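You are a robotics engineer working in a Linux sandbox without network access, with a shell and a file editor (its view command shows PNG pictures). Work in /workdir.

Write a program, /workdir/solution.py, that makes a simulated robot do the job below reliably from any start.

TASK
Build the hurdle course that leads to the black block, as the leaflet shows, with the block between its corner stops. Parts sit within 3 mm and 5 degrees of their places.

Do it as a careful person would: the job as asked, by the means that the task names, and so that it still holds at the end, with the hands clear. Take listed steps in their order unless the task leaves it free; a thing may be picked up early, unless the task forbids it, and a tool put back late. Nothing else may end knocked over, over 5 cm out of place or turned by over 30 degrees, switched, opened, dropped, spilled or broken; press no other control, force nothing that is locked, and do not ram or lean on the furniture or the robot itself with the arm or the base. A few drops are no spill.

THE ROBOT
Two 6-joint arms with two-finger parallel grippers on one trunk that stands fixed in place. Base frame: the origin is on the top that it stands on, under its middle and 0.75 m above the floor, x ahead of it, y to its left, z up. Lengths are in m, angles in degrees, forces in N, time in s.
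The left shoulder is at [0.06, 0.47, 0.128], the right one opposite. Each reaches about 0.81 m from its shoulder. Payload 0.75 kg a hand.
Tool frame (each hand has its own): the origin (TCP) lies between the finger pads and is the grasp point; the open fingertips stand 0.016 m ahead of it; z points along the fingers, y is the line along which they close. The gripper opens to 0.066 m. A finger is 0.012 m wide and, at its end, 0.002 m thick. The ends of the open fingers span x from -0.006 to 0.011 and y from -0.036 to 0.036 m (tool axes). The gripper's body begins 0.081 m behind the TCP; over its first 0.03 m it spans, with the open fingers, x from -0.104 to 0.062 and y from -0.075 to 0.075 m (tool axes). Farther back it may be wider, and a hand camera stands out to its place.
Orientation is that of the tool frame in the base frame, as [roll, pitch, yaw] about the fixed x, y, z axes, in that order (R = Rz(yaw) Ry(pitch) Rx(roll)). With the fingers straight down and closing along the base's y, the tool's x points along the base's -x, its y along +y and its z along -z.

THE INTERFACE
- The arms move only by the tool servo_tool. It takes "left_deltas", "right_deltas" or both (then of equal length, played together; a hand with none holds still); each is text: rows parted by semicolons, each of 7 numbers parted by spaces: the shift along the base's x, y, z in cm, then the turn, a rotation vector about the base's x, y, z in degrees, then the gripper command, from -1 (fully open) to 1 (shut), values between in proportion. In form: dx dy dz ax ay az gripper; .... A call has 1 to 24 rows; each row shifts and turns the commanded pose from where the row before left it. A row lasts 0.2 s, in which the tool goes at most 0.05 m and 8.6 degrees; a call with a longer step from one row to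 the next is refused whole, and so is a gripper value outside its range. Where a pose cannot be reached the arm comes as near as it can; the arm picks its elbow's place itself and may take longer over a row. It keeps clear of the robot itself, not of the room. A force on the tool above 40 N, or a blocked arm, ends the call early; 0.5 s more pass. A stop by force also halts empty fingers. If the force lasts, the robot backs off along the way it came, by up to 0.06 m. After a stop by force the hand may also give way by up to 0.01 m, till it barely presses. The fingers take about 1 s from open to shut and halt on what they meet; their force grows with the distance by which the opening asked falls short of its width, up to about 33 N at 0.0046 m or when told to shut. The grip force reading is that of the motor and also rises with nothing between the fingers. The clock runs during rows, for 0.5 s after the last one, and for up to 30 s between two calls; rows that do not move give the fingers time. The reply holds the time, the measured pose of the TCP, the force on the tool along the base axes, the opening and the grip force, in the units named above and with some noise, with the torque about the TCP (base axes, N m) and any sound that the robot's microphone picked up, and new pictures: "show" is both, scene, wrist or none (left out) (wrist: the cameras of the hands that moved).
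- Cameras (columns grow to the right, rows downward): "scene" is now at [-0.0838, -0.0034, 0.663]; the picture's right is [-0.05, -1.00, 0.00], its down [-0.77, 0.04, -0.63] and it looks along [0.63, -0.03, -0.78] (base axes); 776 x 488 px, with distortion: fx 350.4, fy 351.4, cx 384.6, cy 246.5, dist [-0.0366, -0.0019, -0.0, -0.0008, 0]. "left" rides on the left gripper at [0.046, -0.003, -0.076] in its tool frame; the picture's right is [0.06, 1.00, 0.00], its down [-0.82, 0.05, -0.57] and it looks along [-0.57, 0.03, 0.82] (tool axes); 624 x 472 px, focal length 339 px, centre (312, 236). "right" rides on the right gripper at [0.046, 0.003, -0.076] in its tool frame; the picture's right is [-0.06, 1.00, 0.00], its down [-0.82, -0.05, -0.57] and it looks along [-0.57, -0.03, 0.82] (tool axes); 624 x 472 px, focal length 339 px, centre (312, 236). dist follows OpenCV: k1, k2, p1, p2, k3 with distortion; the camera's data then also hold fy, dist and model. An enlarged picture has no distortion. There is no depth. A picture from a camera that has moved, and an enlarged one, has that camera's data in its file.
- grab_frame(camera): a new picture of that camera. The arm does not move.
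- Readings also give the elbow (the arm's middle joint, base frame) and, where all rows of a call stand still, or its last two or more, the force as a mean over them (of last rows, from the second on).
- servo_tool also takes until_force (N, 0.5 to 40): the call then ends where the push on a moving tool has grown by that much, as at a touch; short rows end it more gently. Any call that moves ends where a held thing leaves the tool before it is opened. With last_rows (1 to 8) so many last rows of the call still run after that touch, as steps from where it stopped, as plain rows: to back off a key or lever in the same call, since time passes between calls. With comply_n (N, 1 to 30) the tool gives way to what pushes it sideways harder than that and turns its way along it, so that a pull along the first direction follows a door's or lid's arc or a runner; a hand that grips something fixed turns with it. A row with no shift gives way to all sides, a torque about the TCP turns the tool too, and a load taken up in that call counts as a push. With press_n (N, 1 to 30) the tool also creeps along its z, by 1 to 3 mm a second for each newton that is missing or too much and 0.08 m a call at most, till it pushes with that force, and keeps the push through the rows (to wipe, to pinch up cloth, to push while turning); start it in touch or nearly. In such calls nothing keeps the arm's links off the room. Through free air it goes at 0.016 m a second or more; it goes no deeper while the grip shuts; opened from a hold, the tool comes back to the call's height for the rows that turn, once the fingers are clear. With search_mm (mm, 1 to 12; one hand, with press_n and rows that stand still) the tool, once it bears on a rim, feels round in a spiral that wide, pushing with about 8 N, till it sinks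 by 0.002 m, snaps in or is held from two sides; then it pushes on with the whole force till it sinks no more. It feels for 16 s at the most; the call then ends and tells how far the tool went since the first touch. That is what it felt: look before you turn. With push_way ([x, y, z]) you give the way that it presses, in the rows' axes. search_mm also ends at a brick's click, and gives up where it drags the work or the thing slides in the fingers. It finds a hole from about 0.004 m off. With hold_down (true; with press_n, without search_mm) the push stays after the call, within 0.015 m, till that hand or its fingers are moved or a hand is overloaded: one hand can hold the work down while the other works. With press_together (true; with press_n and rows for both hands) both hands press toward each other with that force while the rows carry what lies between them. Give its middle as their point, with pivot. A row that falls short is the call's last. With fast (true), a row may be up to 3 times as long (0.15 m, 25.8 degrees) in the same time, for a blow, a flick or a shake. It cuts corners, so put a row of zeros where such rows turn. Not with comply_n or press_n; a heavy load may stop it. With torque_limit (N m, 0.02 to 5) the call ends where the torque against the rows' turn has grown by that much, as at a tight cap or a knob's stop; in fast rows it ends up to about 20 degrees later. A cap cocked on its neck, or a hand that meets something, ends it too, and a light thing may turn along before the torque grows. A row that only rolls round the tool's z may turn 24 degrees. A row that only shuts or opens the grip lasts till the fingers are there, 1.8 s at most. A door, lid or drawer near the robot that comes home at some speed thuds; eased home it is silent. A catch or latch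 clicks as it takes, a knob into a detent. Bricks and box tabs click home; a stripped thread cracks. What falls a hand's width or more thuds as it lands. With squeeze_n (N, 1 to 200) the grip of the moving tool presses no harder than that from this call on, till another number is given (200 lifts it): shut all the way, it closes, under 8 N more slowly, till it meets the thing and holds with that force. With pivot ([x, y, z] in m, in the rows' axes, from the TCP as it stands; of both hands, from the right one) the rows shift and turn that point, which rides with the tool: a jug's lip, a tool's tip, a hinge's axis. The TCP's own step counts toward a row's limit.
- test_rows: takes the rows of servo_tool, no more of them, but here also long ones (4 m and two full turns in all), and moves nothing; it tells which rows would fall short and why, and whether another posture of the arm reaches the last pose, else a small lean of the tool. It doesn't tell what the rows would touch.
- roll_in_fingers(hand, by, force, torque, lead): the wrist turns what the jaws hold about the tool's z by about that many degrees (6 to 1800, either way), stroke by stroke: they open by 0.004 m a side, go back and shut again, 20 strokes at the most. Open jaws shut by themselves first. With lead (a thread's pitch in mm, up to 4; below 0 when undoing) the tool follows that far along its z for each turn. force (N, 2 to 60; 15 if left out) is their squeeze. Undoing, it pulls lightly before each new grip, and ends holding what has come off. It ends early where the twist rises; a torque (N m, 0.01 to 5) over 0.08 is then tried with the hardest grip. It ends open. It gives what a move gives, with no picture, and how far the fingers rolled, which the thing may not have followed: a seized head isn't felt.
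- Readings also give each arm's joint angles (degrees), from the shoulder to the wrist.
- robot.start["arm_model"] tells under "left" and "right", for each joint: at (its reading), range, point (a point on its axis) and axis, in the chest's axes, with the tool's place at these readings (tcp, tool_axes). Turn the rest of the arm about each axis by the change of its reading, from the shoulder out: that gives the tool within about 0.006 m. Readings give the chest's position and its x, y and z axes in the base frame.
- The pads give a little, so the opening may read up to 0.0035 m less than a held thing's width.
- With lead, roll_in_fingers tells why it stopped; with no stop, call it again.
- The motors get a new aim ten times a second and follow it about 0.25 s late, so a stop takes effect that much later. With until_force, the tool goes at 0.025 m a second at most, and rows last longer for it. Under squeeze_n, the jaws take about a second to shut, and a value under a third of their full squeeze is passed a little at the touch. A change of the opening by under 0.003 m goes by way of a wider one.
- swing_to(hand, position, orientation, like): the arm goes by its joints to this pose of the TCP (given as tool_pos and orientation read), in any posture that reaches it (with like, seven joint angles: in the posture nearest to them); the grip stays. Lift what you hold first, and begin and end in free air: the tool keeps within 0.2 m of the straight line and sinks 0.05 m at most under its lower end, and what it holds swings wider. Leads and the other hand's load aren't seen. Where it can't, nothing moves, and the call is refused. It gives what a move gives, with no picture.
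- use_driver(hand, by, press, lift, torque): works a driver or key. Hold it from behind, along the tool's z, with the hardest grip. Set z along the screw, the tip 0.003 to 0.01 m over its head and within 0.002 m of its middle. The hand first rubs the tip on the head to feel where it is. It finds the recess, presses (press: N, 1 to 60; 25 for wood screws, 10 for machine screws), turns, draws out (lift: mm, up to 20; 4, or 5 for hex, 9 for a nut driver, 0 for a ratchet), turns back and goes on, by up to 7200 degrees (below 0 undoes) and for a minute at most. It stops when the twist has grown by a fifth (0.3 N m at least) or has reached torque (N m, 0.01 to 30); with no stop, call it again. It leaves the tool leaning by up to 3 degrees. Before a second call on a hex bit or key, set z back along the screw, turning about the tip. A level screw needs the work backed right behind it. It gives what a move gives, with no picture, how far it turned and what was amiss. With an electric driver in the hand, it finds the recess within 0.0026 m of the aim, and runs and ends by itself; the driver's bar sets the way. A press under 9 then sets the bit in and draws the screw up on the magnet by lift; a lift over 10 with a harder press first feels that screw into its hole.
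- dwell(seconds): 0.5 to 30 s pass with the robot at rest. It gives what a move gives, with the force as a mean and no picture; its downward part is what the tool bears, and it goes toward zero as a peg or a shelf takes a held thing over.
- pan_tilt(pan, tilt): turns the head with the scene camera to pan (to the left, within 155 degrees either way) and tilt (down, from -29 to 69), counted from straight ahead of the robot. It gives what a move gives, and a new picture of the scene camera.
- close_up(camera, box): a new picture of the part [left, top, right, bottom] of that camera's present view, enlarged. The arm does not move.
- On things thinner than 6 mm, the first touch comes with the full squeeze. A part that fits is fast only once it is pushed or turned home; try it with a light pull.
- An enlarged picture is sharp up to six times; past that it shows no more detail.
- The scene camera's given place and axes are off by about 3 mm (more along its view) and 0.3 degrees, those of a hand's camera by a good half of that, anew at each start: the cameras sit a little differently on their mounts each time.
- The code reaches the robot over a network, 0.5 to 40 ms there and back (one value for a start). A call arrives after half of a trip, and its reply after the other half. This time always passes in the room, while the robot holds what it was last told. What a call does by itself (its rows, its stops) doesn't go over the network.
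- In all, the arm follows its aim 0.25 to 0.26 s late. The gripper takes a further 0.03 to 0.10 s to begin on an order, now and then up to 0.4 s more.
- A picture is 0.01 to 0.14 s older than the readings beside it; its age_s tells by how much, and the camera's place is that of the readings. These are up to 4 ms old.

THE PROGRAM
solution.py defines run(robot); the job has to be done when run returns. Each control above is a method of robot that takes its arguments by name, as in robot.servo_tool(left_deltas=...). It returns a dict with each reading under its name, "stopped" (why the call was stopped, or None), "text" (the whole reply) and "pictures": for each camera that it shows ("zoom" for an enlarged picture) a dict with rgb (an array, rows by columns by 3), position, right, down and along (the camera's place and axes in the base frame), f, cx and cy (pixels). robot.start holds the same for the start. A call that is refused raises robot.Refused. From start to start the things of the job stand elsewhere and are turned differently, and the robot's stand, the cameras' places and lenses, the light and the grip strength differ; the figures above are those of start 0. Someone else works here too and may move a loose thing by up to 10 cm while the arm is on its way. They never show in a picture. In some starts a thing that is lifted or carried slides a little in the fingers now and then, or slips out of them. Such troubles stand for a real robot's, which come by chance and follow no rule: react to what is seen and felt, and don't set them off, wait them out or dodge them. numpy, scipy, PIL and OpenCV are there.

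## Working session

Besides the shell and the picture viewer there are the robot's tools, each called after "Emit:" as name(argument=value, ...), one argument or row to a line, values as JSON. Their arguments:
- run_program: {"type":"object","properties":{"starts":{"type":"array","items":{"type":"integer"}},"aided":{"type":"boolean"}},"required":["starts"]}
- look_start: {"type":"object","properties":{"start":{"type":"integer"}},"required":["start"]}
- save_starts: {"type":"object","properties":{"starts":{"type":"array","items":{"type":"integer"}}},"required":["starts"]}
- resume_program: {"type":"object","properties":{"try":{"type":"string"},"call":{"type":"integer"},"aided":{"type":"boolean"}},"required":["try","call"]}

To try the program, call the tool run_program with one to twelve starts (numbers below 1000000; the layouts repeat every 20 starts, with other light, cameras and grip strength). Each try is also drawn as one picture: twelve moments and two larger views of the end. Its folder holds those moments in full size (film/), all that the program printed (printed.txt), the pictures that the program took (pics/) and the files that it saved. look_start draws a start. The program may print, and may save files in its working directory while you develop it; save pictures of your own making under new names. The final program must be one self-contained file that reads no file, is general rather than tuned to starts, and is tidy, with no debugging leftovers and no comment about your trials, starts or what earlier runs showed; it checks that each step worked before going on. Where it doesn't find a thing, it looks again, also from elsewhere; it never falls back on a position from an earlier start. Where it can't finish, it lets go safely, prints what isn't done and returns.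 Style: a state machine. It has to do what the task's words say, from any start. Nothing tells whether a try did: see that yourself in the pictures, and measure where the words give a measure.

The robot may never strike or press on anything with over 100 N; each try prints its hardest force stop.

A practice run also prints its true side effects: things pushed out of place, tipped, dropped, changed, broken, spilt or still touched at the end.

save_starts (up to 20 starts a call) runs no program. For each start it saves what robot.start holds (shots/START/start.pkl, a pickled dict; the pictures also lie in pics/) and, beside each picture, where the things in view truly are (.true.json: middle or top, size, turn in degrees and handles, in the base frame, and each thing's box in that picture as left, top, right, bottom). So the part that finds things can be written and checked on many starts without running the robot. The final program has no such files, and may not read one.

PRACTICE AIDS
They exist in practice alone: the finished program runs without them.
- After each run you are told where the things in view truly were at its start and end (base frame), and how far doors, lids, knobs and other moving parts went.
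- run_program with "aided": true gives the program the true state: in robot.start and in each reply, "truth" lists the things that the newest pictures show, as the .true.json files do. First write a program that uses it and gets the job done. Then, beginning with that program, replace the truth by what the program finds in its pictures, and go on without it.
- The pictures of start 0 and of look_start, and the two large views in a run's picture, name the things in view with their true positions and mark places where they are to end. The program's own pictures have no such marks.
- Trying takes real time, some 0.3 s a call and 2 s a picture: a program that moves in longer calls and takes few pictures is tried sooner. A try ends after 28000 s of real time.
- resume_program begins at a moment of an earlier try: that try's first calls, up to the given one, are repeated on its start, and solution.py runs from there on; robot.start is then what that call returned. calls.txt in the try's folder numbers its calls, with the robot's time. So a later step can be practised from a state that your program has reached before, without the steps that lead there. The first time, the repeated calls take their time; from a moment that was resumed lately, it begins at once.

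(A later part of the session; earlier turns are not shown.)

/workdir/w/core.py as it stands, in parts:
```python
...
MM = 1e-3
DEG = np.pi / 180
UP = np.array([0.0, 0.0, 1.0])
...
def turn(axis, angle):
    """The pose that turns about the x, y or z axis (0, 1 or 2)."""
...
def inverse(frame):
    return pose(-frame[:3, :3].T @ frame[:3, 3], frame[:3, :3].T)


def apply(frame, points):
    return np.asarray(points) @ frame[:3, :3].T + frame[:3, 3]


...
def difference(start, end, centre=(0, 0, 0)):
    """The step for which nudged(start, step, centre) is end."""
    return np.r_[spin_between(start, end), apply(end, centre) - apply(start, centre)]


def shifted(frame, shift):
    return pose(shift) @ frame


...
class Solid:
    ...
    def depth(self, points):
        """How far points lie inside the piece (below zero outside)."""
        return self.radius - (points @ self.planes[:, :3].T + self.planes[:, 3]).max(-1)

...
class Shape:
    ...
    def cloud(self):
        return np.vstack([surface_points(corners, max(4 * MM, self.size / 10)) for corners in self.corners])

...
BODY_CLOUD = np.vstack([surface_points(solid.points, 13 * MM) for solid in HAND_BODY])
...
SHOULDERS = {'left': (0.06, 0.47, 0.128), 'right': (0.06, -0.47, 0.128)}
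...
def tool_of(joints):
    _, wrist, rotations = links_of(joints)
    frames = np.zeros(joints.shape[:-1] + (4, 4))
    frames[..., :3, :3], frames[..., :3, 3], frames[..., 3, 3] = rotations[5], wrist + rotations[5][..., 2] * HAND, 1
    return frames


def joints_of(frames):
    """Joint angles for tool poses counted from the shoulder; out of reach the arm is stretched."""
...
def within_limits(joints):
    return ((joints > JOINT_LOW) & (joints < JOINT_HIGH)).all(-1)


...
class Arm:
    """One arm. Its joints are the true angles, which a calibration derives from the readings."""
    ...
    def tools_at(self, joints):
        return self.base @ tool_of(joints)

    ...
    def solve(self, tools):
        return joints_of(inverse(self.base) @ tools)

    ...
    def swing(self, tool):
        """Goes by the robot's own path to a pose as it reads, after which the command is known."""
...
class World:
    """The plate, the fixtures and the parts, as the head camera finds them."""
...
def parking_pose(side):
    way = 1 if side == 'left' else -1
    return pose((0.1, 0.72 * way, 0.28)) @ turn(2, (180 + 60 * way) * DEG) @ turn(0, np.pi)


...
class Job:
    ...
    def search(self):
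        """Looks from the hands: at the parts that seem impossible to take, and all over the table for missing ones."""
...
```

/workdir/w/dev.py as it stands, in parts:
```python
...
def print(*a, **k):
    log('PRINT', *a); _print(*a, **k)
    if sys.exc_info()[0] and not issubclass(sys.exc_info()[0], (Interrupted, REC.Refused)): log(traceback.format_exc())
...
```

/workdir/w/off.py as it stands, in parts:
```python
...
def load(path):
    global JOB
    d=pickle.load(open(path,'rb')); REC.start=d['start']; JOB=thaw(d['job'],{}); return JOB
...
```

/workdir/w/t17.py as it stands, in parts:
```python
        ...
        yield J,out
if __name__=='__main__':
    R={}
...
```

```bash
cd /workdir && python - <<'EOF'
import pickle,glob,re,collections
for p in sorted(glob.glob('runs/01[2-6]_*/calls.pkl')):
    try: d = pickle.load(open(p,'rb'))
    except Exception as e: print(p,e); continue
    out=[]
    for n,name,args,r in d['calls']:
        for k,v in r.items():
            if 'out of reach' in k:
                s=k.split()[0]
                out.append((n,s[0],re.sub(r'row \d+[,:]? ?','',str(v))[:90],[round(x,3) for x in r[s+'_tool_pos']]))
    keys=collections.Counter(k for n,name,args,r in d['calls'] for k in r if not k.startswith(('left_','right_','chest','head','t','stopped')) and 'allow a turn' not in k)
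    print(p,len(out),dict(keys))
    for o in out[:6]: print('   ',o)
EOF
```

```text
runs/012_start40/calls.pkl 0 {'1.98 times; it has an f, cx and cy of its own': 1, '1.96 times; it has an f, cx and cy of its own': 2, '2.04 times; it has an f, cx and cy of its own': 1, '4.68 times; it has an f, cx and cy of its own': 1, '4.67 times; it has an f, cx and cy of its own': 2, '1.97 times; it has an f, cx and cy of its own': 1, '2.03 times; it has an f, cx and cy of its own': 1, '5.94 times; it has an f, cx and cy of its own': 1, '5.73 times; it has an f, cx and cy of its own': 1, '5.77 times; it has an f, cx and cy of its own': 1, '5.82 times; it has an f, cx and cy of its own': 1, '5.81 times; it has an f, cx and cy of its own': 2, '5.83 times; it has an f, cx and cy of its own': 2, '6.00 times; it has an f, cx and cy of its own': 1, '5.91 times; it has an f, cx and cy of its own': 1, '5.89 times; it has an f, cx and cy of its own': 1, '5.90 times; it has an f, cx and cy of its own': 1, '5.84 times; it has an f, cx and cy of its own': 1, '4.76 times; it has an f, cx and cy of its own': 1}
runs/012_start41/calls.pkl 0 {'2.23 times; it has an f, cx and cy of its own': 2, '2.22 times; it has an f, cx and cy of its own': 2, '2.31 times; it has an f, cx and cy of its own': 2, '5.05 times; it has an f, cx and cy of its own': 1, '5.06 times; it has an f, cx and cy of its own': 1, '6.00 times; it has an f, cx and cy of its own': 1, '5.78 times; it has an f, cx and cy of its own': 1, '5.82 times; it has an f, cx and cy of its own': 2, '5.86 times; it has an f, cx and cy of its own': 3, '5.85 times; it has an f, cx and cy of its own': 1, '5.93 times; it has an f, cx and cy of its own': 1, '5.60 times; it has an f, cx and cy of its own': 1, '5.75 times; it has an f, cx and cy of its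 own': 1, '5.98 times; it has an f, cx and cy of its own': 1, '5.23 times; it has an f, cx and cy of its own': 1, '5.52 times; it has an f, cx and cy of its own': 1, '5.68 times; it has an f, cx and cy of its own': 1}
runs/012_start43/calls.pkl 0 {'2.35 times; it has an f, cx and cy of its own': 2, '2.34 times; it has an f, cx and cy of its own': 2, '2.44 times; it has an f, cx and cy of its own': 2, '5.33 times; it has an f, cx and cy of its own': 1, '5.32 times; it has an f, cx and cy of its own': 1, '6.00 times; it has an f, cx and cy of its own': 1, '5.70 times; it has an f, cx and cy of its own': 2, '5.74 times; it has an f, cx and cy of its own': 1, '5.81 times; it has an f, cx and cy of its own': 1, '5.84 times; it has an f, cx and cy of its own': 1, '5.78 times; it has an f, cx and cy of its own': 1, '5.91 times; it has an f, cx and cy of its own': 1, '5.88 times; it has an f, cx and cy of its own': 2, '5.77 times; it has an f, cx and cy of its own': 1, '5.93 times; it has an f, cx and cy of its own': 2, '5.82 times; it has an f, cx and cy of its own': 1, '5.92 times; it has an f, cx and cy of its own': 1}
runs/012_start45/calls.pkl 0 {'2.19 times; it has an f, cx and cy of its own': 2, '2.18 times; it has an f, cx and cy of its own': 2, '2.27 times; it has an f, cx and cy of its own': 2, '4.98 times; it has an f, cx and cy of its own': 1, '4.97 times; it has an f, cx and cy of its own': 1, '5.94 times; it has an f, cx and cy of its own': 1, '5.73 times; it has an f, cx and cy of its own': 1, '5.77 times; it has an f, cx and cy of its own': 1, '5.83 times; it has an f, cx and cy of its own': 1, '5.85 times; it has an f, cx and cy of its own': 1, '5.53 times; it has an f, cx and cy of its own': 1, '5.82 times; it has an f, cx and cy of its own': 1, '5.92 times; it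 has an f, cx and cy of its own': 1, '5.79 times; it has an f, cx and cy of its own': 1, '5.88 times; it has an f, cx and cy of its own': 3, '5.91 times; it has an f, cx and cy of its own': 1, '5.17 times; it has an f, cx and cy of its own': 1, '5.76 times; it has an f, cx and cy of its own': 1}
runs/012_start46/calls.pkl 0 {'2.17 times; it has an f, cx and cy of its own': 1, '2.16 times; it has an f, cx and cy of its own': 2, '2.25 times; it has an f, cx and cy of its own': 1, '4.96 times; it has an f, cx and cy of its own': 1, '4.98 times; it has an f, cx and cy of its own': 1, '2.15 times; it has an f, cx and cy of its own': 1, '2.24 times; it has an f, cx and cy of its own': 1, '5.94 times; it has an f, cx and cy of its own': 1, '5.79 times; it has an f, cx and cy of its own': 1, '5.86 times; it has an f, cx and cy of its own': 2, '5.90 times; it has an f, cx and cy of its own': 1, '5.88 times; it has an f, cx and cy of its own': 1, '5.83 times; it has an f, cx and cy of its own': 1, '5.92 times; it has an f, cx and cy of its own': 1, '5.54 times; it has an f, cx and cy of its own': 1, '5.89 times; it has an f, cx and cy of its own': 1, '5.68 times; it has an f, cx and cy of its own': 1, '5.59 times; it has an f, cx and cy of its own': 1, '5.17 times; it has an f, cx and cy of its own': 1, '5.39 times; it has an f, cx and cy of its own': 1, '5.45 times; it has an f, cx and cy of its own': 1}
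runs/012_start47/calls.pkl 0 {'2.29 times; it has an f, cx and cy of its own': 1, '2.28 times; it has an f, cx and cy of its own': 1, '2.38 times; it has an f, cx and cy of its own': 1, '5.23 times; it has an f, cx and cy of its own': 1, '5.24 times; it has an f, cx and cy of its own': 1, '2.26 times; it has an f, cx and cy of its own': 1, '2.25 times; it has an f, cx and cy of its own': 1, '2.35 times; it has an f, cx and cy of its own': 1, '5.95 times; it has an f, cx and cy of its own': 1, '5.73 times; it has an f, cx and cy of its own': 1, '5.71 times; it has an f, cx and cy of its own': 1, '5.83 times; it has an f, cx and cy of its own': 1, '5.80 times; it has an f, cx and cy of its own': 1, '5.60 times; it has an f, cx and cy of its own': 1, '5.99 times; it has an f, cx and cy of its own': 1, '5.84 times; it has an f, cx and cy of its own': 1, '5.88 times; it has an f, cx and cy of its own': 1, '5.92 times; it has an f, cx and cy of its own': 1, '5.91 times; it has an f, cx and cy of its own': 1, '5.79 times; it has an f, cx and cy of its own': 1, '5.37 times; it has an f, cx and cy of its own': 1, '5.63 times; it has an f, cx and cy of its own': 1, '5.90 times; it has an f, cx and cy of its own': 1}
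runs/012_start48/calls.pkl 0 {'2.28 times; it has an f, cx and cy of its own': 1, '2.26 times; it has an f, cx and cy of its own': 2, '2.36 times; it has an f, cx and cy of its own': 1, '4.96 times; it has an f, cx and cy of its own': 1, '4.97 times; it has an f, cx and cy of its own': 1, '2.27 times; it has an f, cx and cy of its own': 1, '2.35 times; it has an f, cx and cy of its own': 1, '5.95 times; it has an f, cx and cy of its own': 1, '5.79 times; it has an f, cx and cy of its own': 1, '5.78 times; it has an f, cx and cy of its own': 3, '5.86 times; it has an f, cx and cy of its own': 1, '5.91 times; it has an f, cx and cy of its own': 2, '5.64 times; it has an f, cx and cy of its own': 1, '5.75 times; it has an f, cx and cy of its own': 1, '5.55 times; it has an f, cx and cy of its own': 1, '5.70 times; it has an f, cx and cy of its own': 1, '5.84 times; it has an f, cx and cy of its own': 1, '5.36 times; it has an f, cx and cy of its own': 1, '4.92 times; it has an f, cx and cy of its own': 1}
runs/012_start51/calls.pkl 0 {'1.85 times; it has an f, cx and cy of its own': 2, '1.83 times; it has an f, cx and cy of its own': 1, '1.89 times; it has an f, cx and cy of its own': 2, '4.32 times; it has an f, cx and cy of its own': 1, '4.29 times; it has an f, cx and cy of its own': 1, '1.84 times; it has an f, cx and cy of its own': 1, '5.82 times; it has an f, cx and cy of its own': 1, '5.75 times; it has an f, cx and cy of its own': 1, '5.76 times; it has an f, cx and cy of its own': 1, '5.84 times; it has an f, cx and cy of its own': 1, '5.85 times; it has an f, cx and cy of its own': 2, '5.74 times; it has an f, cx and cy of its own': 1, '5.92 times; it has an f, cx and cy of its own': 2, '5.89 times; it has an f, cx and cy of its own': 1, '5.93 times; it has an f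, cx and cy of its own': 1, '5.77 times; it has an f, cx and cy of its own': 1, '4.74 times; it has an f, cx and cy of its own': 1, '4.56 times; it has an f, cx and cy of its own': 1, '5.56 times; it has an f, cx and cy of its own': 1}
runs/012_start52/calls.pkl 0 {'1.94 times; it has an f, cx and cy of its own': 2, '1.93 times; it has an f, cx and cy of its own': 1, '2.00 times; it has an f, cx and cy of its own': 2, '4.38 times; it has an f, cx and cy of its own': 1, '4.36 times; it has an f, cx and cy of its own': 1, '1.92 times; it has an f, cx and cy of its own': 1, '5.86 times; it has an f, cx and cy of its own': 1, '5.62 times; it has an f, cx and cy of its own': 1, '5.71 times; it has an f, cx and cy of its own': 1, '5.78 times; it has an f, cx and cy of its own': 1, '5.82 times; it has an f, cx and cy of its own': 1, '5.74 times; it has an f, cx and cy of its own': 1, '5.81 times; it has an f, cx and cy of its own': 1, '5.95 times; it has an f, cx and cy of its own': 1, '5.84 times; it has an f, cx and cy of its own': 1, '5.89 times; it has an f, cx and cy of its own': 1, '5.93 times; it has an f, cx and cy of its own': 2, '4.50 times; it has an f, cx and cy of its own': 1, '5.12 times; it has an f, cx and cy of its own': 1, '5.79 times; it has an f, cx and cy of its own': 1}
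runs/012_start53/calls.pkl 0 {'2.03 times; it has an f, cx and cy of its own': 2, '2.02 times; it has an f, cx and cy of its own': 1, '2.11 times; it has an f, cx and cy of its own': 2, '4.82 times; it has an f, cx and cy of its own': 1, '4.83 times; it has an f, cx and cy of its own': 1, '2.01 times; it has an f, cx and cy of its own': 1, '5.99 times; it has an f, cx and cy of its own': 1, '5.80 times; it has an f, cx and cy of its own': 2, '5.78 times; it has an f, cx and cy of its own': 1, '5.84 times; it has an f, cx and cy of its own': 1, '5.90 times; it has an f, cx and cy of its own': 2, '5.85 times; it has an f, cx and cy of its own': 2, '5.86 times; it has an f, cx and cy of its own': 1, '5.69 times; it has an f, cx and cy of its own': 1, '5.73 times; it has an f, cx and cy of its own': 1, '4.94 times; it has an f, cx and cy of its own': 1, '5.30 times; it has an f, cx and cy of its own': 1, '5.41 times; it has an f, cx and cy of its own': 1}
runs/012_start55/calls.pkl 0 {'2.14 times; it has an f, cx and cy of its own': 2, '2.12 times; it has an f, cx and cy of its own': 1, '2.21 times; it has an f, cx and cy of its own': 1, '5.12 times; it has an f, cx and cy of its own': 1, '5.11 times; it has an f, cx and cy of its own': 1, '2.13 times; it has an f, cx and cy of its own': 1, '2.22 times; it has an f, cx and cy of its own': 1, '6.00 times; it has an f, cx and cy of its own': 1, '5.69 times; it has an f, cx and cy of its own': 1, '5.74 times; it has an f, cx and cy of its own': 1, '5.83 times; it has an f, cx and cy of its own': 1, '5.79 times; it has an f, cx and cy of its own': 1, '5.70 times; it has an f, cx and cy of its own': 1, '5.98 times; it has an f, cx and cy of its own': 1, '5.85 times; it has an f, cx and cy of its own': 1, '5.89 times; it has an f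, cx and cy of its own': 1, '5.88 times; it has an f, cx and cy of its own': 1, '5.91 times; it has an f, cx and cy of its own': 1, '5.80 times; it has an f, cx and cy of its own': 1, '5.73 times; it has an f, cx and cy of its own': 1, '5.46 times; it has an f, cx and cy of its own': 1, '5.84 times; it has an f, cx and cy of its own': 1}
runs/012_start56/calls.pkl 0 {'2.10 times; it has an f, cx and cy of its own': 2, '2.08 times; it has an f, cx and cy of its own': 2, '2.17 times; it has an f, cx and cy of its own': 2, '4.75 times; it has an f, cx and cy of its own': 1, '4.76 times; it has an f, cx and cy of its own': 1, '5.95 times; it has an f, cx and cy of its own': 1, '5.71 times; it has an f, cx and cy of its own': 2, '5.80 times; it has an f, cx and cy of its own': 2, '5.88 times; it has an f, cx and cy of its own': 1, '5.84 times; it has an f, cx and cy of its own': 3, '5.76 times; it has an f, cx and cy of its own': 1, '5.78 times; it has an f, cx and cy of its own': 1, '5.93 times; it has an f, cx and cy of its own': 1, '5.22 times; it has an f, cx and cy of its own': 1, '5.97 times; it has an f, cx and cy of its own': 1, '5.37 times; it has an f, cx and cy of its own': 1}
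runs/013_start54/calls.pkl 0 {'2.32 times; it has an f, cx and cy of its own': 1, '2.31 times; it has an f, cx and cy of its own': 40, '2.41 times; it has an f, cx and cy of its own': 1, '5.29 times; it has an f, cx and cy of its own': 1, '5.27 times; it has an f, cx and cy of its own': 1, '2.40 times; it has an f, cx and cy of its own': 19, '4.60 times; it has an f, cx and cy of its own': 1, '4.41 times; it has an f, cx and cy of its own': 1, '6.00 times; it has an f, cx and cy of its own': 3, '5.66 times; it has an f, cx and cy of its own': 1, '5.71 times; it has an f, cx and cy of its own': 2, '5.81 times; it has an f, cx and cy of its own': 4, '5.80 times; it has an f, cx and cy of its own': 2, '5.95 times; it has an f, cx and cy of its own': 7, '5.79 times; it has an f, cx and cy of its own': 1, '5.83 times; it has an f, cx and cy of its own': 3, '5.92 times; it has an f, cx and cy of its own': 2, '5.34 times; it has an f, cx and cy of its own': 1, '5.43 times; it has an f, cx and cy of its own': 1, '5.91 times; it has an f, cx and cy of its own': 6, '1.48 times; it has an f, cx and cy of its own': 1, '4.03 times; it has an f, cx and cy of its own': 2, '3.83 times; it has an f, cx and cy of its own': 1, '1.73 times; it has an f, cx and cy of its own': 1, '3.17 times; it has an f, cx and cy of its own': 1, '3.37 times; it has an f, cx and cy of its own': 1, '1.54 times; it has an f, cx and cy of its own': 1, '1.59 times; it has an f, cx and cy of its own': 2, '3.11 times; it has an f, cx and cy of its own': 1, '2.04 times; it has an f, cx and cy of its own': 1, '2.05 times; it has an f, cx and cy of its own': 1, '2.73 times; it has an f, cx and cy of its own': 4, '1.52 times; it has an f, cx and cy of its own': 1, '1.74 times; it has an f, cx and cy of its own': 1, '2.70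 times; it has an f, cx and cy of its own': 1, '2.47 times; it has an f, cx and cy of its own': 1, '5.87 times; it has an f, cx and cy of its own': 1, '2.48 times; it has an f, cx and cy of its own': 3, '5.93 times; it has an f, cx and cy of its own': 11, '2.64 times; it has an f, cx and cy of its own': 1, '2.52 times; it has an f, cx and cy of its own': 1, '2.29 times; it has an f, cx and cy of its own': 2, '2.50 times; it has an f, cx and cy of its own': 1, '2.71 times; it has an f, cx and cy of its own': 1, '2.67 times; it has an f, cx and cy of its own': 3, '2.55 times; it has an f, cx and cy of its own': 2, '2.74 times; it has an f, cx and cy of its own': 1, '1.38 times; it has an f, cx and cy of its own': 1, '1.00 times; it has an f, cx and cy of its own': 15, '5.94 times; it has an f, cx and cy of its own': 4, '1.40 times; it has an f, cx and cy of its own': 1, '1.61 times; it has an f, cx and cy of its own': 2, '1.06 times; it has an f, cx and cy of its own': 2, '5.70 times; it has an f, cx and cy of its own': 2, '1.56 times; it has an f, cx and cy of its own': 1, '1.05 times; it has an f, cx and cy of its own': 2, '5.69 times; it has an f, cx and cy of its own': 1, '1.87 times; it has an f, cx and cy of its own': 2, '1.29 times; it has an f, cx and cy of its own': 2, '1.30 times; it has an f, cx and cy of its own': 3, '1.81 times; it has an f, cx and cy of its own': 1, '1.82 times; it has an f, cx and cy of its own': 1, '2.24 times; it has an f, cx and cy of its own': 1, '1.70 times; it has an f, cx and cy of its own': 2, '1.68 times; it has an f, cx and cy of its own': 1, '2.21 times; it has an f, cx and cy of its own': 1, '2.26 times; it has an f, cx and cy of its own': 1, '1.67 times; it has an f, cx and cy of its own': 1, '1.64 times; it has an f, cx and cy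 of its own': 1, '2.23 times; it has an f, cx and cy of its own': 1, '2.19 times; it has an f, cx and cy of its own': 2, '2.12 times; it has an f, cx and cy of its own': 1, '5.74 times; it has an f, cx and cy of its own': 1, '2.10 times; it has an f, cx and cy of its own': 1, '5.90 times; it has an f, cx and cy of its own': 2, '2.65 times; it has an f, cx and cy of its own': 1, '1.03 times; it has an f, cx and cy of its own': 1, '5.33 times; it has an f, cx and cy of its own': 1, '5.18 times; it has an f, cx and cy of its own': 3, '5.15 times; it has an f, cx and cy of its own': 1, '5.28 times; it has an f, cx and cy of its own': 1, '4.96 times; it has an f, cx and cy of its own': 1, '5.89 times; it has an f, cx and cy of its own': 2, '5.99 times; it has an f, cx and cy of its own': 3, '5.96 times; it has an f, cx and cy of its own': 2, '5.98 times; it has an f, cx and cy of its own': 4, '5.50 times; it has an f, cx and cy of its own': 2, '5.36 times; it has an f, cx and cy of its own': 2}
< truncated lines 14-25 >
...nd cy of its own': 2, '5.99 times; it has an f, cx and cy of its own': 4, '1.02 times; it has an f, cx and cy of its own': 1, '1.86 times; it has an f, cx and cy of its own': 1, '1.30 times; it has an f, cx and cy of its own': 2, '5.97 times; it has an f, cx and cy of its own': 1, '1.84 times; it has an f, cx and cy of its own': 1, '1.29 times; it has an f, cx and cy of its own': 1, '1.31 times; it has an f, cx and cy of its own': 1, '5.94 times; it has an f, cx and cy of its own': 1, '1.83 times; it has an f, cx and cy of its own': 1, '1.70 times; it has an f, cx and cy of its own': 1, '1.69 times; it has an f, cx and cy of its own': 2, '2.18 times; it has an f, cx and cy of its own': 1, '2.22 times; it has an f, cx and cy of its own': 1, 'left hand out of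 reach, approached as far as the arm can': 2, '2.16 times; it has an f, cx and cy of its own': 1, '1.81 times; it has an f, cx and cy of its own': 2, '1.80 times; it has an f, cx and cy of its own': 2, '2.27 times; it has an f, cx and cy of its own': 1, '2.10 times; it has an f, cx and cy of its own': 1, '5.52 times; it has an f, cx and cy of its own': 1, '2.11 times; it has an f, cx and cy of its own': 2, '2.68 times; it has an f, cx and cy of its own': 1, '5.40 times; it has an f, cx and cy of its own': 1, '5.11 times; it has an f, cx and cy of its own': 1, '5.39 times; it has an f, cx and cy of its own': 1, 'right hand out of reach, approached as far as the arm can': 12}
    (509, 'l', "(the arm would meet the robot's body; short by 0.009 m and 0.0 degrees)", [0.204, 0.429, 0.058])
    (529, 'l', "(the arm would meet the robot's body; short by 0.007 m and 0.0 degrees)", [0.202, 0.427, 0.068])
    (657, 'r', "(the arm would meet the robot's body; short by 0.004 m and 2.0 degrees)", [0.209, -0.54, 0.057])
    (661, 'r', "(the arm would meet the robot's body; short by 0.005 m and 2.0 degrees)", [0.203, -0.537, 0.042])
    (662, 'r', "(the arm would meet the robot's body; short by 0.008 m and 1.0 degrees)", [0.203, -0.537, 0.042])
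    (687, 'r', "(the arm would meet the robot's body; short by 0.018 m and 0.0 degrees)", [0.202, -0.527, 0.087])
runs/016_start71/calls.pkl 0 {'2.02 times; it has an f, cx and cy of its own': 21, '2.01 times; it has an f, cx and cy of its own': 1, '2.10 times; it has an f, cx and cy of its own': 22, '4.80 times; it has an f, cx and cy of its own': 1, '4.79 times; it has an f, cx and cy of its own': 1, '2.00 times; it has an f, cx and cy of its own': 21, '4.13 times; it has an f, cx and cy of its own': 1, '4.07 times; it has an f, cx and cy of its own': 1, '5.95 times; it has an f, cx and cy of its own': 12, '5.70 times; it has an f, cx and cy of its own': 2, '5.72 times; it has an f, cx and cy of its own': 1, '5.84 times; it has an f, cx and cy of its own': 4, '5.85 times; it has an f, cx and cy of its own': 2, '5.74 times; it has an f, cx and cy of its own': 2, '5.92 times; it has an f, cx and cy of its own': 5, '5.88 times; it has an f, cx and cy of its own': 3, '5.90 times; it has an f, cx and cy of its own': 1, '5.96 times; it has an f, cx and cy of its own': 2, '5.71 times; it has an f, cx and cy of its own': 1, '5.20 times; it has an f, cx and cy of its own': 1, '5.02 times; it has an f, cx and cy of its own': 1, '5.86 times; it has an f, cx and cy of its own': 1, '4.18 times; it has an f, cx and cy of its own': 1, '3.87 times; it has an f, cx and cy of its own': 1, '1.65 times; it has an f, cx and cy of its own': 1, '1.58 times; it has an f, cx and cy of its own': 1, '4.03 times; it has an f, cx and cy of its own': 1, '3.76 times; it has an f, cx and cy of its own': 1, '3.90 times; it has an f, cx and cy of its own': 1, '1.51 times; it has an f, cx and cy of its own': 1, '1.75 times; it has an f, cx and cy of its own': 1, '2.70 times; it has an f, cx and cy of its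 own': 1, '2.05 times; it has an f, cx and cy of its own': 1, '2.17 times; it has an f, cx and cy of its own': 3, '3.12 times; it has an f, cx and cy of its own': 1, '1.77 times; it has an f, cx and cy of its own': 2, '2.67 times; it has an f, cx and cy of its own': 1, '2.39 times; it has an f, cx and cy of its own': 1, '2.40 times; it has an f, cx and cy of its own': 2, '5.94 times; it has an f, cx and cy of its own': 10, '5.98 times; it has an f, cx and cy of its own': 1, '2.56 times; it has an f, cx and cy of its own': 1, '2.38 times; it has an f, cx and cy of its own': 1, '5.91 times; it has an f, cx and cy of its own': 2, '2.16 times; it has an f, cx and cy of its own': 3, '6.00 times; it has an f, cx and cy of its own': 14, '2.42 times; it has an f, cx and cy of its own': 1, '2.46 times; it has an f, cx and cy of its own': 1, '2.19 times; it has an f, cx and cy of its own': 1, '2.24 times; it has an f, cx and cy of its own': 9, '2.48 times; it has an f, cx and cy of its own': 1, '2.54 times; it has an f, cx and cy of its own': 1, '2.25 times; it has an f, cx and cy of its own': 5, '2.26 times; it has an f, cx and cy of its own': 3, '5.99 times; it has an f, cx and cy of its own': 6, '5.89 times; it has an f, cx and cy of its own': 2, '2.65 times; it has an f, cx and cy of its own': 1, '2.58 times; it has an f, cx and cy of its own': 1, '2.23 times; it has an f, cx and cy of its own': 1, '2.22 times; it has an f, cx and cy of its own': 5, '5.87 times; it has an f, cx and cy of its own': 4, '2.61 times; it has an f, cx and cy of its own': 2, '2.57 times; it has an f, cx and cy of its own': 2, '2.27 times; it has an f, cx and cy of its own': 1, '2.21 times; it has an f, cx and cy of its own': 2, '1.39 times; it has an f, cx and cy of its own': 1, '1.00 times; it has an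 f, cx and cy of its own': 16, '5.41 times; it has an f, cx and cy of its own': 2, '5.45 times; it has an f, cx and cy of its own': 1, '5.53 times; it has an f, cx and cy of its own': 2, '1.34 times; it has an f, cx and cy of its own': 1, '1.61 times; it has an f, cx and cy of its own': 1, '1.05 times; it has an f, cx and cy of its own': 3, '5.73 times; it has an f, cx and cy of its own': 2, '1.06 times; it has an f, cx and cy of its own': 1, '1.07 times; it has an f, cx and cy of its own': 1, '1.63 times; it has an f, cx and cy of its own': 1, '1.59 times; it has an f, cx and cy of its own': 2, '1.03 times; it has an f, cx and cy of its own': 2, '1.04 times; it has an f, cx and cy of its own': 4, '1.82 times; it has an f, cx and cy of its own': 1, '1.29 times; it has an f, cx and cy of its own': 3, '5.83 times; it has an f, cx and cy of its own': 1, '1.31 times; it has an f, cx and cy of its own': 2, '1.79 times; it has an f, cx and cy of its own': 1, '1.84 times; it has an f, cx and cy of its own': 1, '1.28 times; it has an f, cx and cy of its own': 1, '1.68 times; it has an f, cx and cy of its own': 1, '1.69 times; it has an f, cx and cy of its own': 1, '1.71 times; it has an f, cx and cy of its own': 1, '5.97 times; it has an f, cx and cy of its own': 3, '2.20 times; it has an f, cx and cy of its own': 2, '1.66 times; it has an f, cx and cy of its own': 2, '1.67 times; it has an f, cx and cy of its own': 1, '2.68 times; it has an f, cx and cy of its own': 2, '2.09 times; it has an f, cx and cy of its own': 1, '2.12 times; it has an f, cx and cy of its own': 1, '2.14 times; it has an f, cx and cy of its own': 2, '2.64 times; it has an f, cx and cy of its own': 1, '4.87 times; it has an f, cx and cy of its own': 2, '4.85 times; it has an f, cx and cy of its own': 1, '5.01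 times; it has an f, cx and cy of its own': 1, '5.05 times; it has an f, cx and cy of its own': 1, '4.68 times; it has an f, cx and cy of its own': 1, '4.86 times; it has an f, cx and cy of its own': 1, '1.02 times; it has an f, cx and cy of its own': 2, '4.58 times; it has an f, cx and cy of its own': 1, '4.72 times; it has an f, cx and cy of its own': 2, '6.01 times; it has an f, cx and cy of its own': 1, '5.04 times; it has an f, cx and cy of its own': 1}
runs/016_start72/calls.pkl 0 {'1.92 times; it has an f, cx and cy of its own': 18, '1.91 times; it has an f, cx and cy of its own': 1, '1.98 times; it has an f, cx and cy of its own': 1, '4.33 times; it has an f, cx and cy of its own': 2, '1.90 times; it has an f, cx and cy of its own': 17, '1.97 times; it has an f, cx and cy of its own': 17, '3.73 times; it has an f, cx and cy of its own': 1, '3.54 times; it has an f, cx and cy of its own': 1, '5.77 times; it has an f, cx and cy of its own': 2, '5.53 times; it has an f, cx and cy of its own': 1, '5.66 times; it has an f, cx and cy of its own': 2, '5.78 times; it has an f, cx and cy of its own': 1, '5.81 times; it has an f, cx and cy of its own': 1, '5.71 times; it has an f, cx and cy of its own': 1, '5.85 times; it has an f, cx and cy of its own': 1, '5.94 times; it has an f, cx and cy of its own': 3, '5.84 times; it has an f, cx and cy of its own': 2, '5.89 times; it has an f, cx and cy of its own': 3, '5.92 times; it has an f, cx and cy of its own': 1, '4.43 times; it has an f, cx and cy of its own': 1, '5.02 times; it has an f, cx and cy of its own': 1, '5.68 times; it has an f, cx and cy of its own': 1, '1.50 times; it has an f, cx and cy of its own': 1, '3.92 times; it has an f, cx and cy of its own': 1, '1.52 times; it has an f, cx and cy of its own': 4, '3.22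 times; it has an f, cx and cy of its own': 1, '3.45 times; it has an f, cx and cy of its own': 2, '3.76 times; it has an f, cx and cy of its own': 1, '1.51 times; it has an f, cx and cy of its own': 2, '1.54 times; it has an f, cx and cy of its own': 1, '2.48 times; it has an f, cx and cy of its own': 2, '2.95 times; it has an f, cx and cy of its own': 1, '2.19 times; it has an f, cx and cy of its own': 1, '2.36 times; it has an f, cx and cy of its own': 2, '1.81 times; it has an f, cx and cy of its own': 2, '1.70 times; it has an f, cx and cy of its own': 3, '2.62 times; it has an f, cx and cy of its own': 2, '2.42 times; it has an f, cx and cy of its own': 3, '5.83 times; it has an f, cx and cy of its own': 1, '5.97 times; it has an f, cx and cy of its own': 1, '2.41 times; it has an f, cx and cy of its own': 2, '5.93 times; it has an f, cx and cy of its own': 3, '2.47 times; it has an f, cx and cy of its own': 1, '2.24 times; it has an f, cx and cy of its own': 3, '5.91 times; it has an f, cx and cy of its own': 5, '2.45 times; it has an f, cx and cy of its own': 1, '2.21 times; it has an f, cx and cy of its own': 2, '2.22 times; it has an f, cx and cy of its own': 3, '5.95 times; it has an f, cx and cy of its own': 5, '2.65 times; it has an f, cx and cy of its own': 1, '2.38 times; it has an f, cx and cy of its own': 1, '5.99 times; it has an f, cx and cy of its own': 2, '2.58 times; it has an f, cx and cy of its own': 1, '1.43 times; it has an f, cx and cy of its own': 1, '1.00 times; it has an f, cx and cy of its own': 13, '4.86 times; it has an f, cx and cy of its own': 1, '5.01 times; it has an f, cx and cy of its own': 1, '1.31 times; it has an f, cx and cy of its own': 3, '1.63 times; it has an f, cx and cy of its own': 1, '1.05 times; it has an f, cx and cy of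 its own': 3, '5.65 times; it has an f, cx and cy of its own': 1, '6.00 times; it has an f, cx and cy of its own': 1, '1.65 times; it has an f, cx and cy of its own': 1, '1.06 times; it has an f, cx and cy of its own': 3, '5.35 times; it has an f, cx and cy of its own': 1, '5.22 times; it has an f, cx and cy of its own': 1, '5.48 times; it has an f, cx and cy of its own': 1, '1.62 times; it has an f, cx and cy of its own': 1, '1.84 times; it has an f, cx and cy of its own': 3, '1.30 times; it has an f, cx and cy of its own': 1, '1.86 times; it has an f, cx and cy of its own': 1, '5.80 times; it has an f, cx and cy of its own': 3, '2.23 times; it has an f, cx and cy of its own': 2, '1.68 times; it has an f, cx and cy of its own': 1, '1.67 times; it has an f, cx and cy of its own': 1, '1.69 times; it has an f, cx and cy of its own': 2, '5.88 times; it has an f, cx and cy of its own': 1, '5.73 times; it has an f, cx and cy of its own': 1, '5.98 times; it has an f, cx and cy of its own': 1, '2.67 times; it has an f, cx and cy of its own': 1, '2.13 times; it has an f, cx and cy of its own': 1, '2.14 times; it has an f, cx and cy of its own': 3, '2.63 times; it has an f, cx and cy of its own': 1, '2.70 times; it has an f, cx and cy of its own': 1, '2.12 times; it has an f, cx and cy of its own': 1, '5.74 times; it has an f, cx and cy of its own': 1, '5.90 times; it has an f, cx and cy of its own': 1, '2.71 times; it has an f, cx and cy of its own': 1, '4.88 times; it has an f, cx and cy of its own': 1, '4.35 times; it has an f, cx and cy of its own': 1, '4.49 times; it has an f, cx and cy of its own': 1, '4.29 times; it has an f, cx and cy of its own': 1, '4.19 times; it has an f, cx and cy of its own': 1, '4.38 times; it has an f, cx and cy of its own': 1, '1.20 times; it has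 an f, cx and cy of its own': 1, '1.74 times; it has an f, cx and cy of its own': 1, '1.89 times; it has an f, cx and cy of its own': 1, '1.19 times; it has an f, cx and cy of its own': 1, '1.79 times; it has an f, cx and cy of its own': 1, '1.17 times; it has an f, cx and cy of its own': 1}
```

```bash
cd /workdir && cat w/build.py && python w/build.py dev >/dev/null && cp w/core.py /tmp/core.py && cat /tmp/core.py > solution.py && cat >> solution.py <<'EOF'


def run(robot):
    import pickle
    rng = np.random.default_rng(0)
    arms = [Arm(robot, side) for side in SHOULDERS]
    for arm in arms:
        parked = joints_of(inverse(arm.shoulder) @ parking_pose(arm.side))
        arm.swing(arm.shoulder @ tool_of(np.r_[arm.reading[0], parked[1:]]))
        arm.swing(parking_pose(arm.side))
    out = []
    for arm in arms:
        n = 0
        while n < 450:
            centre = np.array(SHOULDERS[arm.side][:2]) if n % 3 else np.zeros(2)
            r, a = rng.uniform(0.1, 0.3), rng.uniform(-100, 100) * DEG
            p = centre + r * np.array([np.cos(a), np.sin(a)])
            R = turn(2, rng.uniform(-np.pi, np.pi)) @ turn(0, rng.uniform(0, 45) * DEG) @ turn(2, rng.uniform(-np.pi, np.pi)) @ turn(0, np.pi)
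            tools = np.array([shifted(R, np.r_[p, z]) for z in np.arange(0.19, 0.005, -0.01)])
            J = arm.solve(tools)
            if not within_limits(J).all():
                continue
            path = arm.tools_at(np.linspace(arm.joints, J[0], 6))
            path[0] = arm.command
            seq = np.vstack([path, tools[1:]])
            rows = []
            for a_, b_ in zip(seq, seq[1:]):
                s = difference(a_, b_)
                rows.append(' '.join(f'{v:.4f}' for v in (*s[3:] * 100, *s[:3] / DEG, -1)))
            try:
                r = robot.test_rows(**{f'{arm.side}_deltas': ';'.join(rows)})
            except robot.Refused as e:
                print('refused', str(e)[:100]); n += 1
                continue
            out.append((arm.side, seq[1:], r['text']))
            n += 1
    pickle.dump(out, open('probe.pkl', 'wb'))
EOF
```

```text
import sys,glob
src=[open(f).read().strip('\n') for f in sorted(glob.glob('/workdir/src/*.py'))]
text='\n\n\n'.join(src)+'\n'
open('/workdir/w/core.py','w').write(text)
if len(sys.argv)>1 and sys.argv[1]=='final': open('/workdir/solution.py','w').write(text)
elif len(sys.argv)>1: open('/workdir/solution.py','w').write(text+'\n\n'+open(f'/workdir/w/{sys.argv[1]}.py').read())
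print(len(text.splitlines()),'lines')
```

Emit:
run_program(
  starts=[68],
)

```text
start 68: the program ran to its end; ended at 25 s after 904 calls; force stops 0; side effects: none; picture: runs/017_start68/film.png
truly, at the start (base frame, m): corner stop middle [0.413, -0.175, 0.007], turned -79.0 degrees; corner stop middle [0.368, -0.356, 0.023], turned -90.0 degrees; corner stop middle [0.368, -0.42, 0.023], turned -90.0 degrees; corner stop middle [0.368, -0.483, 0.023], turned -90.0 degrees; block middle [0.394, -0.007, 0.038], turned -18.0 degrees; hurdle post middle [0.34, 0.376, 0.067], turned -91.0 degrees; hurdle post middle [0.27, 0.377, 0.067], turned -91.0 degrees; striped bar middle [0.218, -0.255, 0.014], turned -83.0 degrees; hurdle post middle [0.339, 0.291, 0.053], turned -91.0 degrees; hurdle post middle [0.269, 0.292, 0.053], turned -91.0 degrees; striped bar middle [0.202, -0.538, 0.012], turned 16.0 degrees; hurdle post middle [0.167, 0.32, 0.038], turned 158.0 degrees; hurdle post middle [0.202, 0.425, 0.038], turned 121.0 degrees; striped bar middle [0.442, -0.409, 0.006], turned 169.0 degrees; start cone middle [0.371, -0.599, 0.023], turned -21.0 degrees; course plate middle [0.23, -0.05, 0.009], turned -90.0 degrees
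truly, at the end (base frame, m): corner stop middle [0.413, -0.175, 0.007], turned -79.0 degrees; corner stop middle [0.368, -0.356, 0.023], turned -90.0 degrees; corner stop middle [0.368, -0.42, 0.023], turned -90.0 degrees; corner stop middle [0.368, -0.483, 0.023], turned -90.0 degrees; block middle [0.394, -0.007, 0.038], turned -18.0 degrees; hurdle post middle [0.34, 0.376, 0.067], turned -91.0 degrees; hurdle post middle [0.27, 0.377, 0.067], turned -91.0 degrees; striped bar middle [0.218, -0.255, 0.014], turned -83.0 degrees; hurdle post middle [0.339, 0.291, 0.053], turned -91.0 degrees; hurdle post middle [0.269, 0.292, 0.053], turned -91.0 degrees; striped bar middle [0.202, -0.538, 0.012], turned 16.0 degrees; hurdle post middle [0.167, 0.32, 0.038], turned 158.0 degrees; hurdle post middle [0.202, 0.425, 0.038], turned 121.0 degrees; striped bar middle [0.442, -0.409, 0.006], turned 169.0 degrees; start cone middle [0.371, -0.599, 0.023], turned -21.0 degrees
```

```bash
cd /workdir && python - <<'EOF'
import pickle,re,collections
o=pickle.load(open('runs/017_start68/probe.pkl','rb'))
print(len(o))
seen=collections.Counter()
for s,seq,t in o:
    k=re.sub(r'[-\d.]+','#',t)[:200]
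    k=re.sub(r'(#, )+','#, ',k)
    seen[k]+=1
    if seen[k]==1 and len(seen)<9: print(t[:700].replace('\n',' | ')); print()
print(len(seen))
EOF
```

```text
900
every row is in reach

left hand would fall short: row 14, 15, 16, 17, 18, 19, 20, 21, 22, 23 (row 14: the arm would meet the robot's body; short by 0.005 m and 0.0 degrees; no clear posture reaches the last pose from here)

left hand would fall short: row 17, 18, 19, 20, 21, 22, 23 (row 17: the arm would meet the robot's body; short by 0.012 m and 0.0 degrees; no clear posture reaches the last pose from here; it does with the tool turned by [-30.0, -3.0, -3.0] degrees about the base axes)

left hand would fall short: row 22, 23 (row 22: the arm would meet the robot's body; short by 0.012 m and 0.0 degrees; no clear posture reaches the last pose from here; it does with the tool turned by [3.0, 13.0, -6.0] degrees about the base axes)

left hand would fall short: row 23 (row 23: the arm would meet the robot's body; short by 0.005 m and 0.0 degrees; no clear posture reaches the last pose from here; it does with the tool turned by [-13.0, -6.0, -2.0] degrees about the base axes)

left hand would fall short: row 20, 21, 22, 23 (row 20: the arm would meet the robot's body; short by 0.005 m and 0.0 degrees; no clear posture reaches the last pose from here; it does with the tool turned by [8.0, 12.0, 3.0] degrees about the base axes)

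left hand would fall short: row 19, 20, 21, 22, 23 (row 19: the arm would meet the robot's body; short by 0.004 m and 0.0 degrees; no clear posture reaches the last pose from here; it does with the tool turned by [-10.0, 8.0, -7.0] degrees about the base axes)

left hand would fall short: row 15, 16, 17, 18, 19, 20, 21, 22, 23 (row 15: the arm would meet the robot's body; short by 0.008 m and 0.0 degrees; no clear posture reaches the last pose from here; it does with the tool turned by [-25.0, 14.0, -10.0] degrees about the base axes)

24
```

```bash
cd /workdir && cat > w/t21.py <<'EOF'
import pickle,re,collections,sys
sys.path.insert(0,'w')
from core import *
np.set_printoptions(precision=3, suppress=True, linewidth=200)
o=pickle.load(open('runs/017_start68/probe.pkl','rb'))
why=collections.Counter(); ok=[]; bad=[]
for s,seq,t in o:
    m=re.search(r'\(row (\d+): ([^;]*);',t)
    if not m: why['ok']+=1; ok+= [(s,f) for f in seq[4:]]; continue
    k=int(m[1]); why[m[2],k>5]+=1
    if k>5 and 'body' in m[2]:
        ok+=[(s,f) for f in seq[4:k-1]]; bad.append((s,seq[k-1]))
print(why)
OK=np.array([f for s,f in ok]); BAD=np.array([f for s,f in bad])
def gaps(F,cloud=BODY_CLOUD):
    P=cloud@np.swapaxes(F[:,:3,:3],1,2)+F[:,None,:3,3]
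    return np.array([[-solid.depth(apply(inverse(fr),p)).max() for solid,fr in World.ROBOT] for p in P])
if __name__=='__main__':
    gb=gaps(BAD)/MM; go=gaps(OK[::3])/MM
    for k,name in enumerate(('trunk','left','right')):
        b=gb[gb.argmin(1)==k,k]; g=go[go.argmin(1)==k,k]
        if len(b): print(name,len(b),'bad gaps pct',np.percentile(b,[0,10,50,90,97,100]),'ok gaps',np.percentile(g,[0,1,5,10,30]))
EOF
python w/t21.py
```

```text
Counter({'ok': 664, ("the arm would meet the robot's body", True): 233, ("the arm would meet the robot's body", False): 3})
trunk 32 bad gaps pct [-51.184 -46.366 -38.507 -27.09  -25.867 -17.554] ok gaps [-47.567 -37.51  -24.547 -10.782  29.162]
left 104 bad gaps pct [-28.196  -2.167  24.77   53.369  67.875  74.177] ok gaps [-17.357   7.896  26.413  39.321  70.779]
right 97 bad gaps pct [-20.688  -0.686  21.447  48.669  67.304  75.699] ok gaps [-8.227  7.957 25.773 38.909 71.937]
```

```bash
cd /workdir && cat > w/t22.py <<'EOF'
import sys; sys.path.insert(0,'w')
from t21 import *
import matplotlib; matplotlib.use('Agg')
EOF
python -c "import matplotlib" 2>&1; cat > w/t22.py <<'EOF'
import sys; sys.path.insert(0,'w')
from t21 import *
from scipy.optimize import minimize
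def near(F,S):
    P=F[:,:3,3]; return np.hypot(P[:,0]-.06,abs(P[:,1])-.47)<np.hypot(P[:,0],P[:,1])
def local(items):
    F=np.array([f for s,f in items]); m=near(F,None); F=F[m].copy()
    F[:,0,3]-=.06; F[:,1,3]-=.47*np.sign(F[:,1,3]); return F
B=local(bad); O=local(ok)
# last ok before bad
print(len(B),len(O))
for z in (0,-40,-80,-110,-140,-200):
  for x in (-100,-50,0,40):
    p=B[:,:3,3]+B[:,:3,:3]@(np.array([x,0,z])*MM); r=np.hypot(p[:,0],p[:,1])
    print(z,x,np.percentile(r/MM,[0,10,50,90,100]).round(),np.percentile(p[:,2]/MM,[0,10,50,90,100]).round())
img=np.full((700,1400,3),255,'u1')
for F,c,rad in ((O[::2],(200,200,200),1),(B,(0,0,255),3)):
    p=F[:,:3,3]+F[:,:3,:3]@(np.array([0,0,-100])*MM)
    for q in p:
        cv2.circle(img,(int(350-q[1]*1000),int(450-q[0]*1000)),rad,c,-1)
        cv2.circle(img,(int(720+np.hypot(*q[:2])*2000),int(690-q[2]*2000)),rad,c,-1)
cv2.imwrite('/tmp/a.png',img)
EOF
python w/t22.py
```

```text
Traceback (most recent call last):
  File "<string>", line 1, in <module>
    import matplotlib
ModuleNotFoundError: No module named 'matplotlib'
Counter({'ok': 664, ("the arm would meet the robot's body", True): 233, ("the arm would meet the robot's body", False): 3})
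201 10223
0 -100 [ 15.  86. 170. 238. 268.] [-32.   2.  66. 111. 170.]
0 -50 [ 58.  96. 156. 203. 233.] [-11.  12.  67. 103. 136.]
0 0 [101. 111. 142. 190. 272.] [ 10.  20.  70. 100. 140.]
0 40 [ 63.  98. 148. 217. 304.] [  4.  28.  70. 105. 162.]
-40 -100 [  8.  86. 172. 234. 260.] [  2.  38. 103. 147. 199.]
-40 -50 [ 54. 105. 159. 198. 216.] [ 24.  50. 103. 141. 170.]
-40 0 [100. 114. 147. 182. 248.] [ 41.  58. 109. 140. 170.]
-40 40 [ 73. 102. 150. 205. 280.] [ 41.  67. 106. 143. 192.]
-80 -100 [ 27.  93. 174. 239. 257.] [ 37.  73. 141. 185. 230.]
-80 -50 [ 59. 107. 158. 197. 212.] [ 58.  87. 141. 180. 204.]
-80 0 [ 95. 117. 151. 178. 225.] [ 72.  97. 145. 179. 200.]
-80 40 [ 69. 103. 152. 199. 257.] [ 73. 104. 144. 181. 222.]
-110 -100 [ 28.  95. 178. 242. 267.] [ 62.  99. 170. 214. 256.]
-110 -50 [ 62. 105. 159. 198. 230.] [ 85. 115. 170. 209. 230.]
-110 0 [ 96. 117. 148. 184. 212.] [ 96. 126. 170. 209. 225.]
-110 40 [ 67. 105. 153. 205. 251.] [ 96. 131. 172. 210. 244.]
-140 -100 [ 28.  98. 181. 244. 286.] [ 88. 125. 198. 242. 281.]
-140 -50 [ 63. 103. 160. 202. 250.] [111. 143. 200. 237. 255.]
-140 0 [ 99. 117. 149. 197. 220.] [119. 153. 199. 239. 250.]
-140 40 [ 66. 100. 157. 209. 254.] [119. 156. 200. 240. 270.]
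-200 -100 [ 27.  95. 184. 257. 324.] [139. 178. 255. 300. 332.]
-200 -50 [ 65. 106. 164. 221. 289.] [163. 196. 257. 296. 306.]
-200 0 [ 95. 115. 151. 221. 258.] [166. 208. 255. 298. 302.]
-200 40 [ 69. 101. 159. 226. 276.] [166. 210. 255. 300. 322.]
```

View /tmp/a.png

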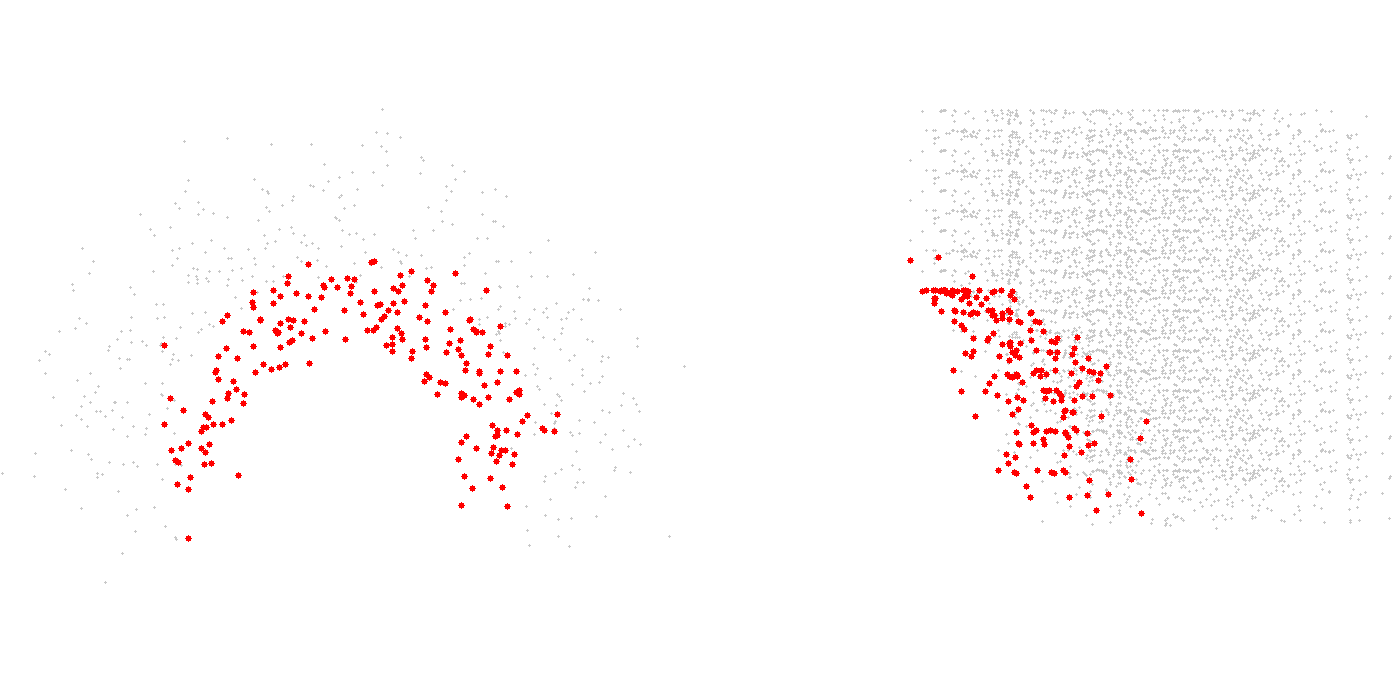

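```bash
cd /workdir && cat > w/t22.py <<'EOF'
import sys; sys.path.insert(0,'w')
from t21 import *
from scipy.optimize import minimize
def local(items):
    F=np.array([f for s,f in items]); P=F[:,:3,3]; m=np.hypot(P[:,0]-.06,abs(P[:,1])-.47)<np.hypot(P[:,0],P[:,1]); F=F[m].copy()
    F[:,0,3]-=.06; F[:,1,3]-=.47*np.sign(F[:,1,3]); return F
B=local(bad); O=local(ok); O=O[np.hypot(O[:,0,3],O[:,1,3])<.26]
G=np.array([(x,y,z) for x in np.linspace(0,1,7) for y in np.linspace(-1,1,7) for z in (0,.5,1)])
def gap(F,p):
    x0,x1,y,z0,z1,R,H,cx=p
    C=np.c_[x0+(x1-x0)*G[:,0],y*G[:,1],z0+(z1-z0)*G[:,2]]*MM
    P=C@np.swapaxes(F[:,:3,:3],1,2)+F[:,None,:3,3]
    J=joints_of(shifted(F,-.128*UP))[:,0]
    a=np.hypot(P[...,0]-cx*MM*np.cos(J)[:,None],P[...,1]-cx*MM*np.sin(J)[:,None])/MM-R; b=P[...,2]/MM-H
    return (np.hypot(a.clip(0),b.clip(0))+np.maximum(a,b).clip(max=0)).min(1)
def loss(p):
    return (gap(B,p).clip(0)**1.5).sum()+((-gap(O[::3],p)-4).clip(0)**1.5).sum()
for p0 in ([-104,62,75,-81,-111,70,170,0],[-104,62,75,-81,-200,90,150,0]):
    r=minimize(loss,p0,method='Powell',options=dict(maxfev=1500,xtol=.05))
    print(r.x.round(),r.fun,np.percentile(gap(B,r.x),[0,10,50,90,97,100]),np.percentile(gap(O,r.x),[0,.3,1,3]))
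EOF
time python w/t22.py
```

```text
Counter({'ok': 664, ("the arm would meet the robot's body", True): 233, ("the arm would meet the robot's body", False): 3})
[ -20.    4.   20.  -66. -229.   83.  161.   63.] 3344.776202396941 [-32.58  -18.457  -4.013   6.298  22.552  47.418] [-29.321 -18.457 -11.293  -2.109]
[  -9.   -9.   13.  -64. -219.  132.  158.   27.] 3361.9612384546217 [-36.74  -19.08   -4.782   6.668  20.036  43.467] [-27.963 -19.023 -10.57   -2.291]
real	0m42.747s
user	0m37.005s
sys	0m4.184s
```

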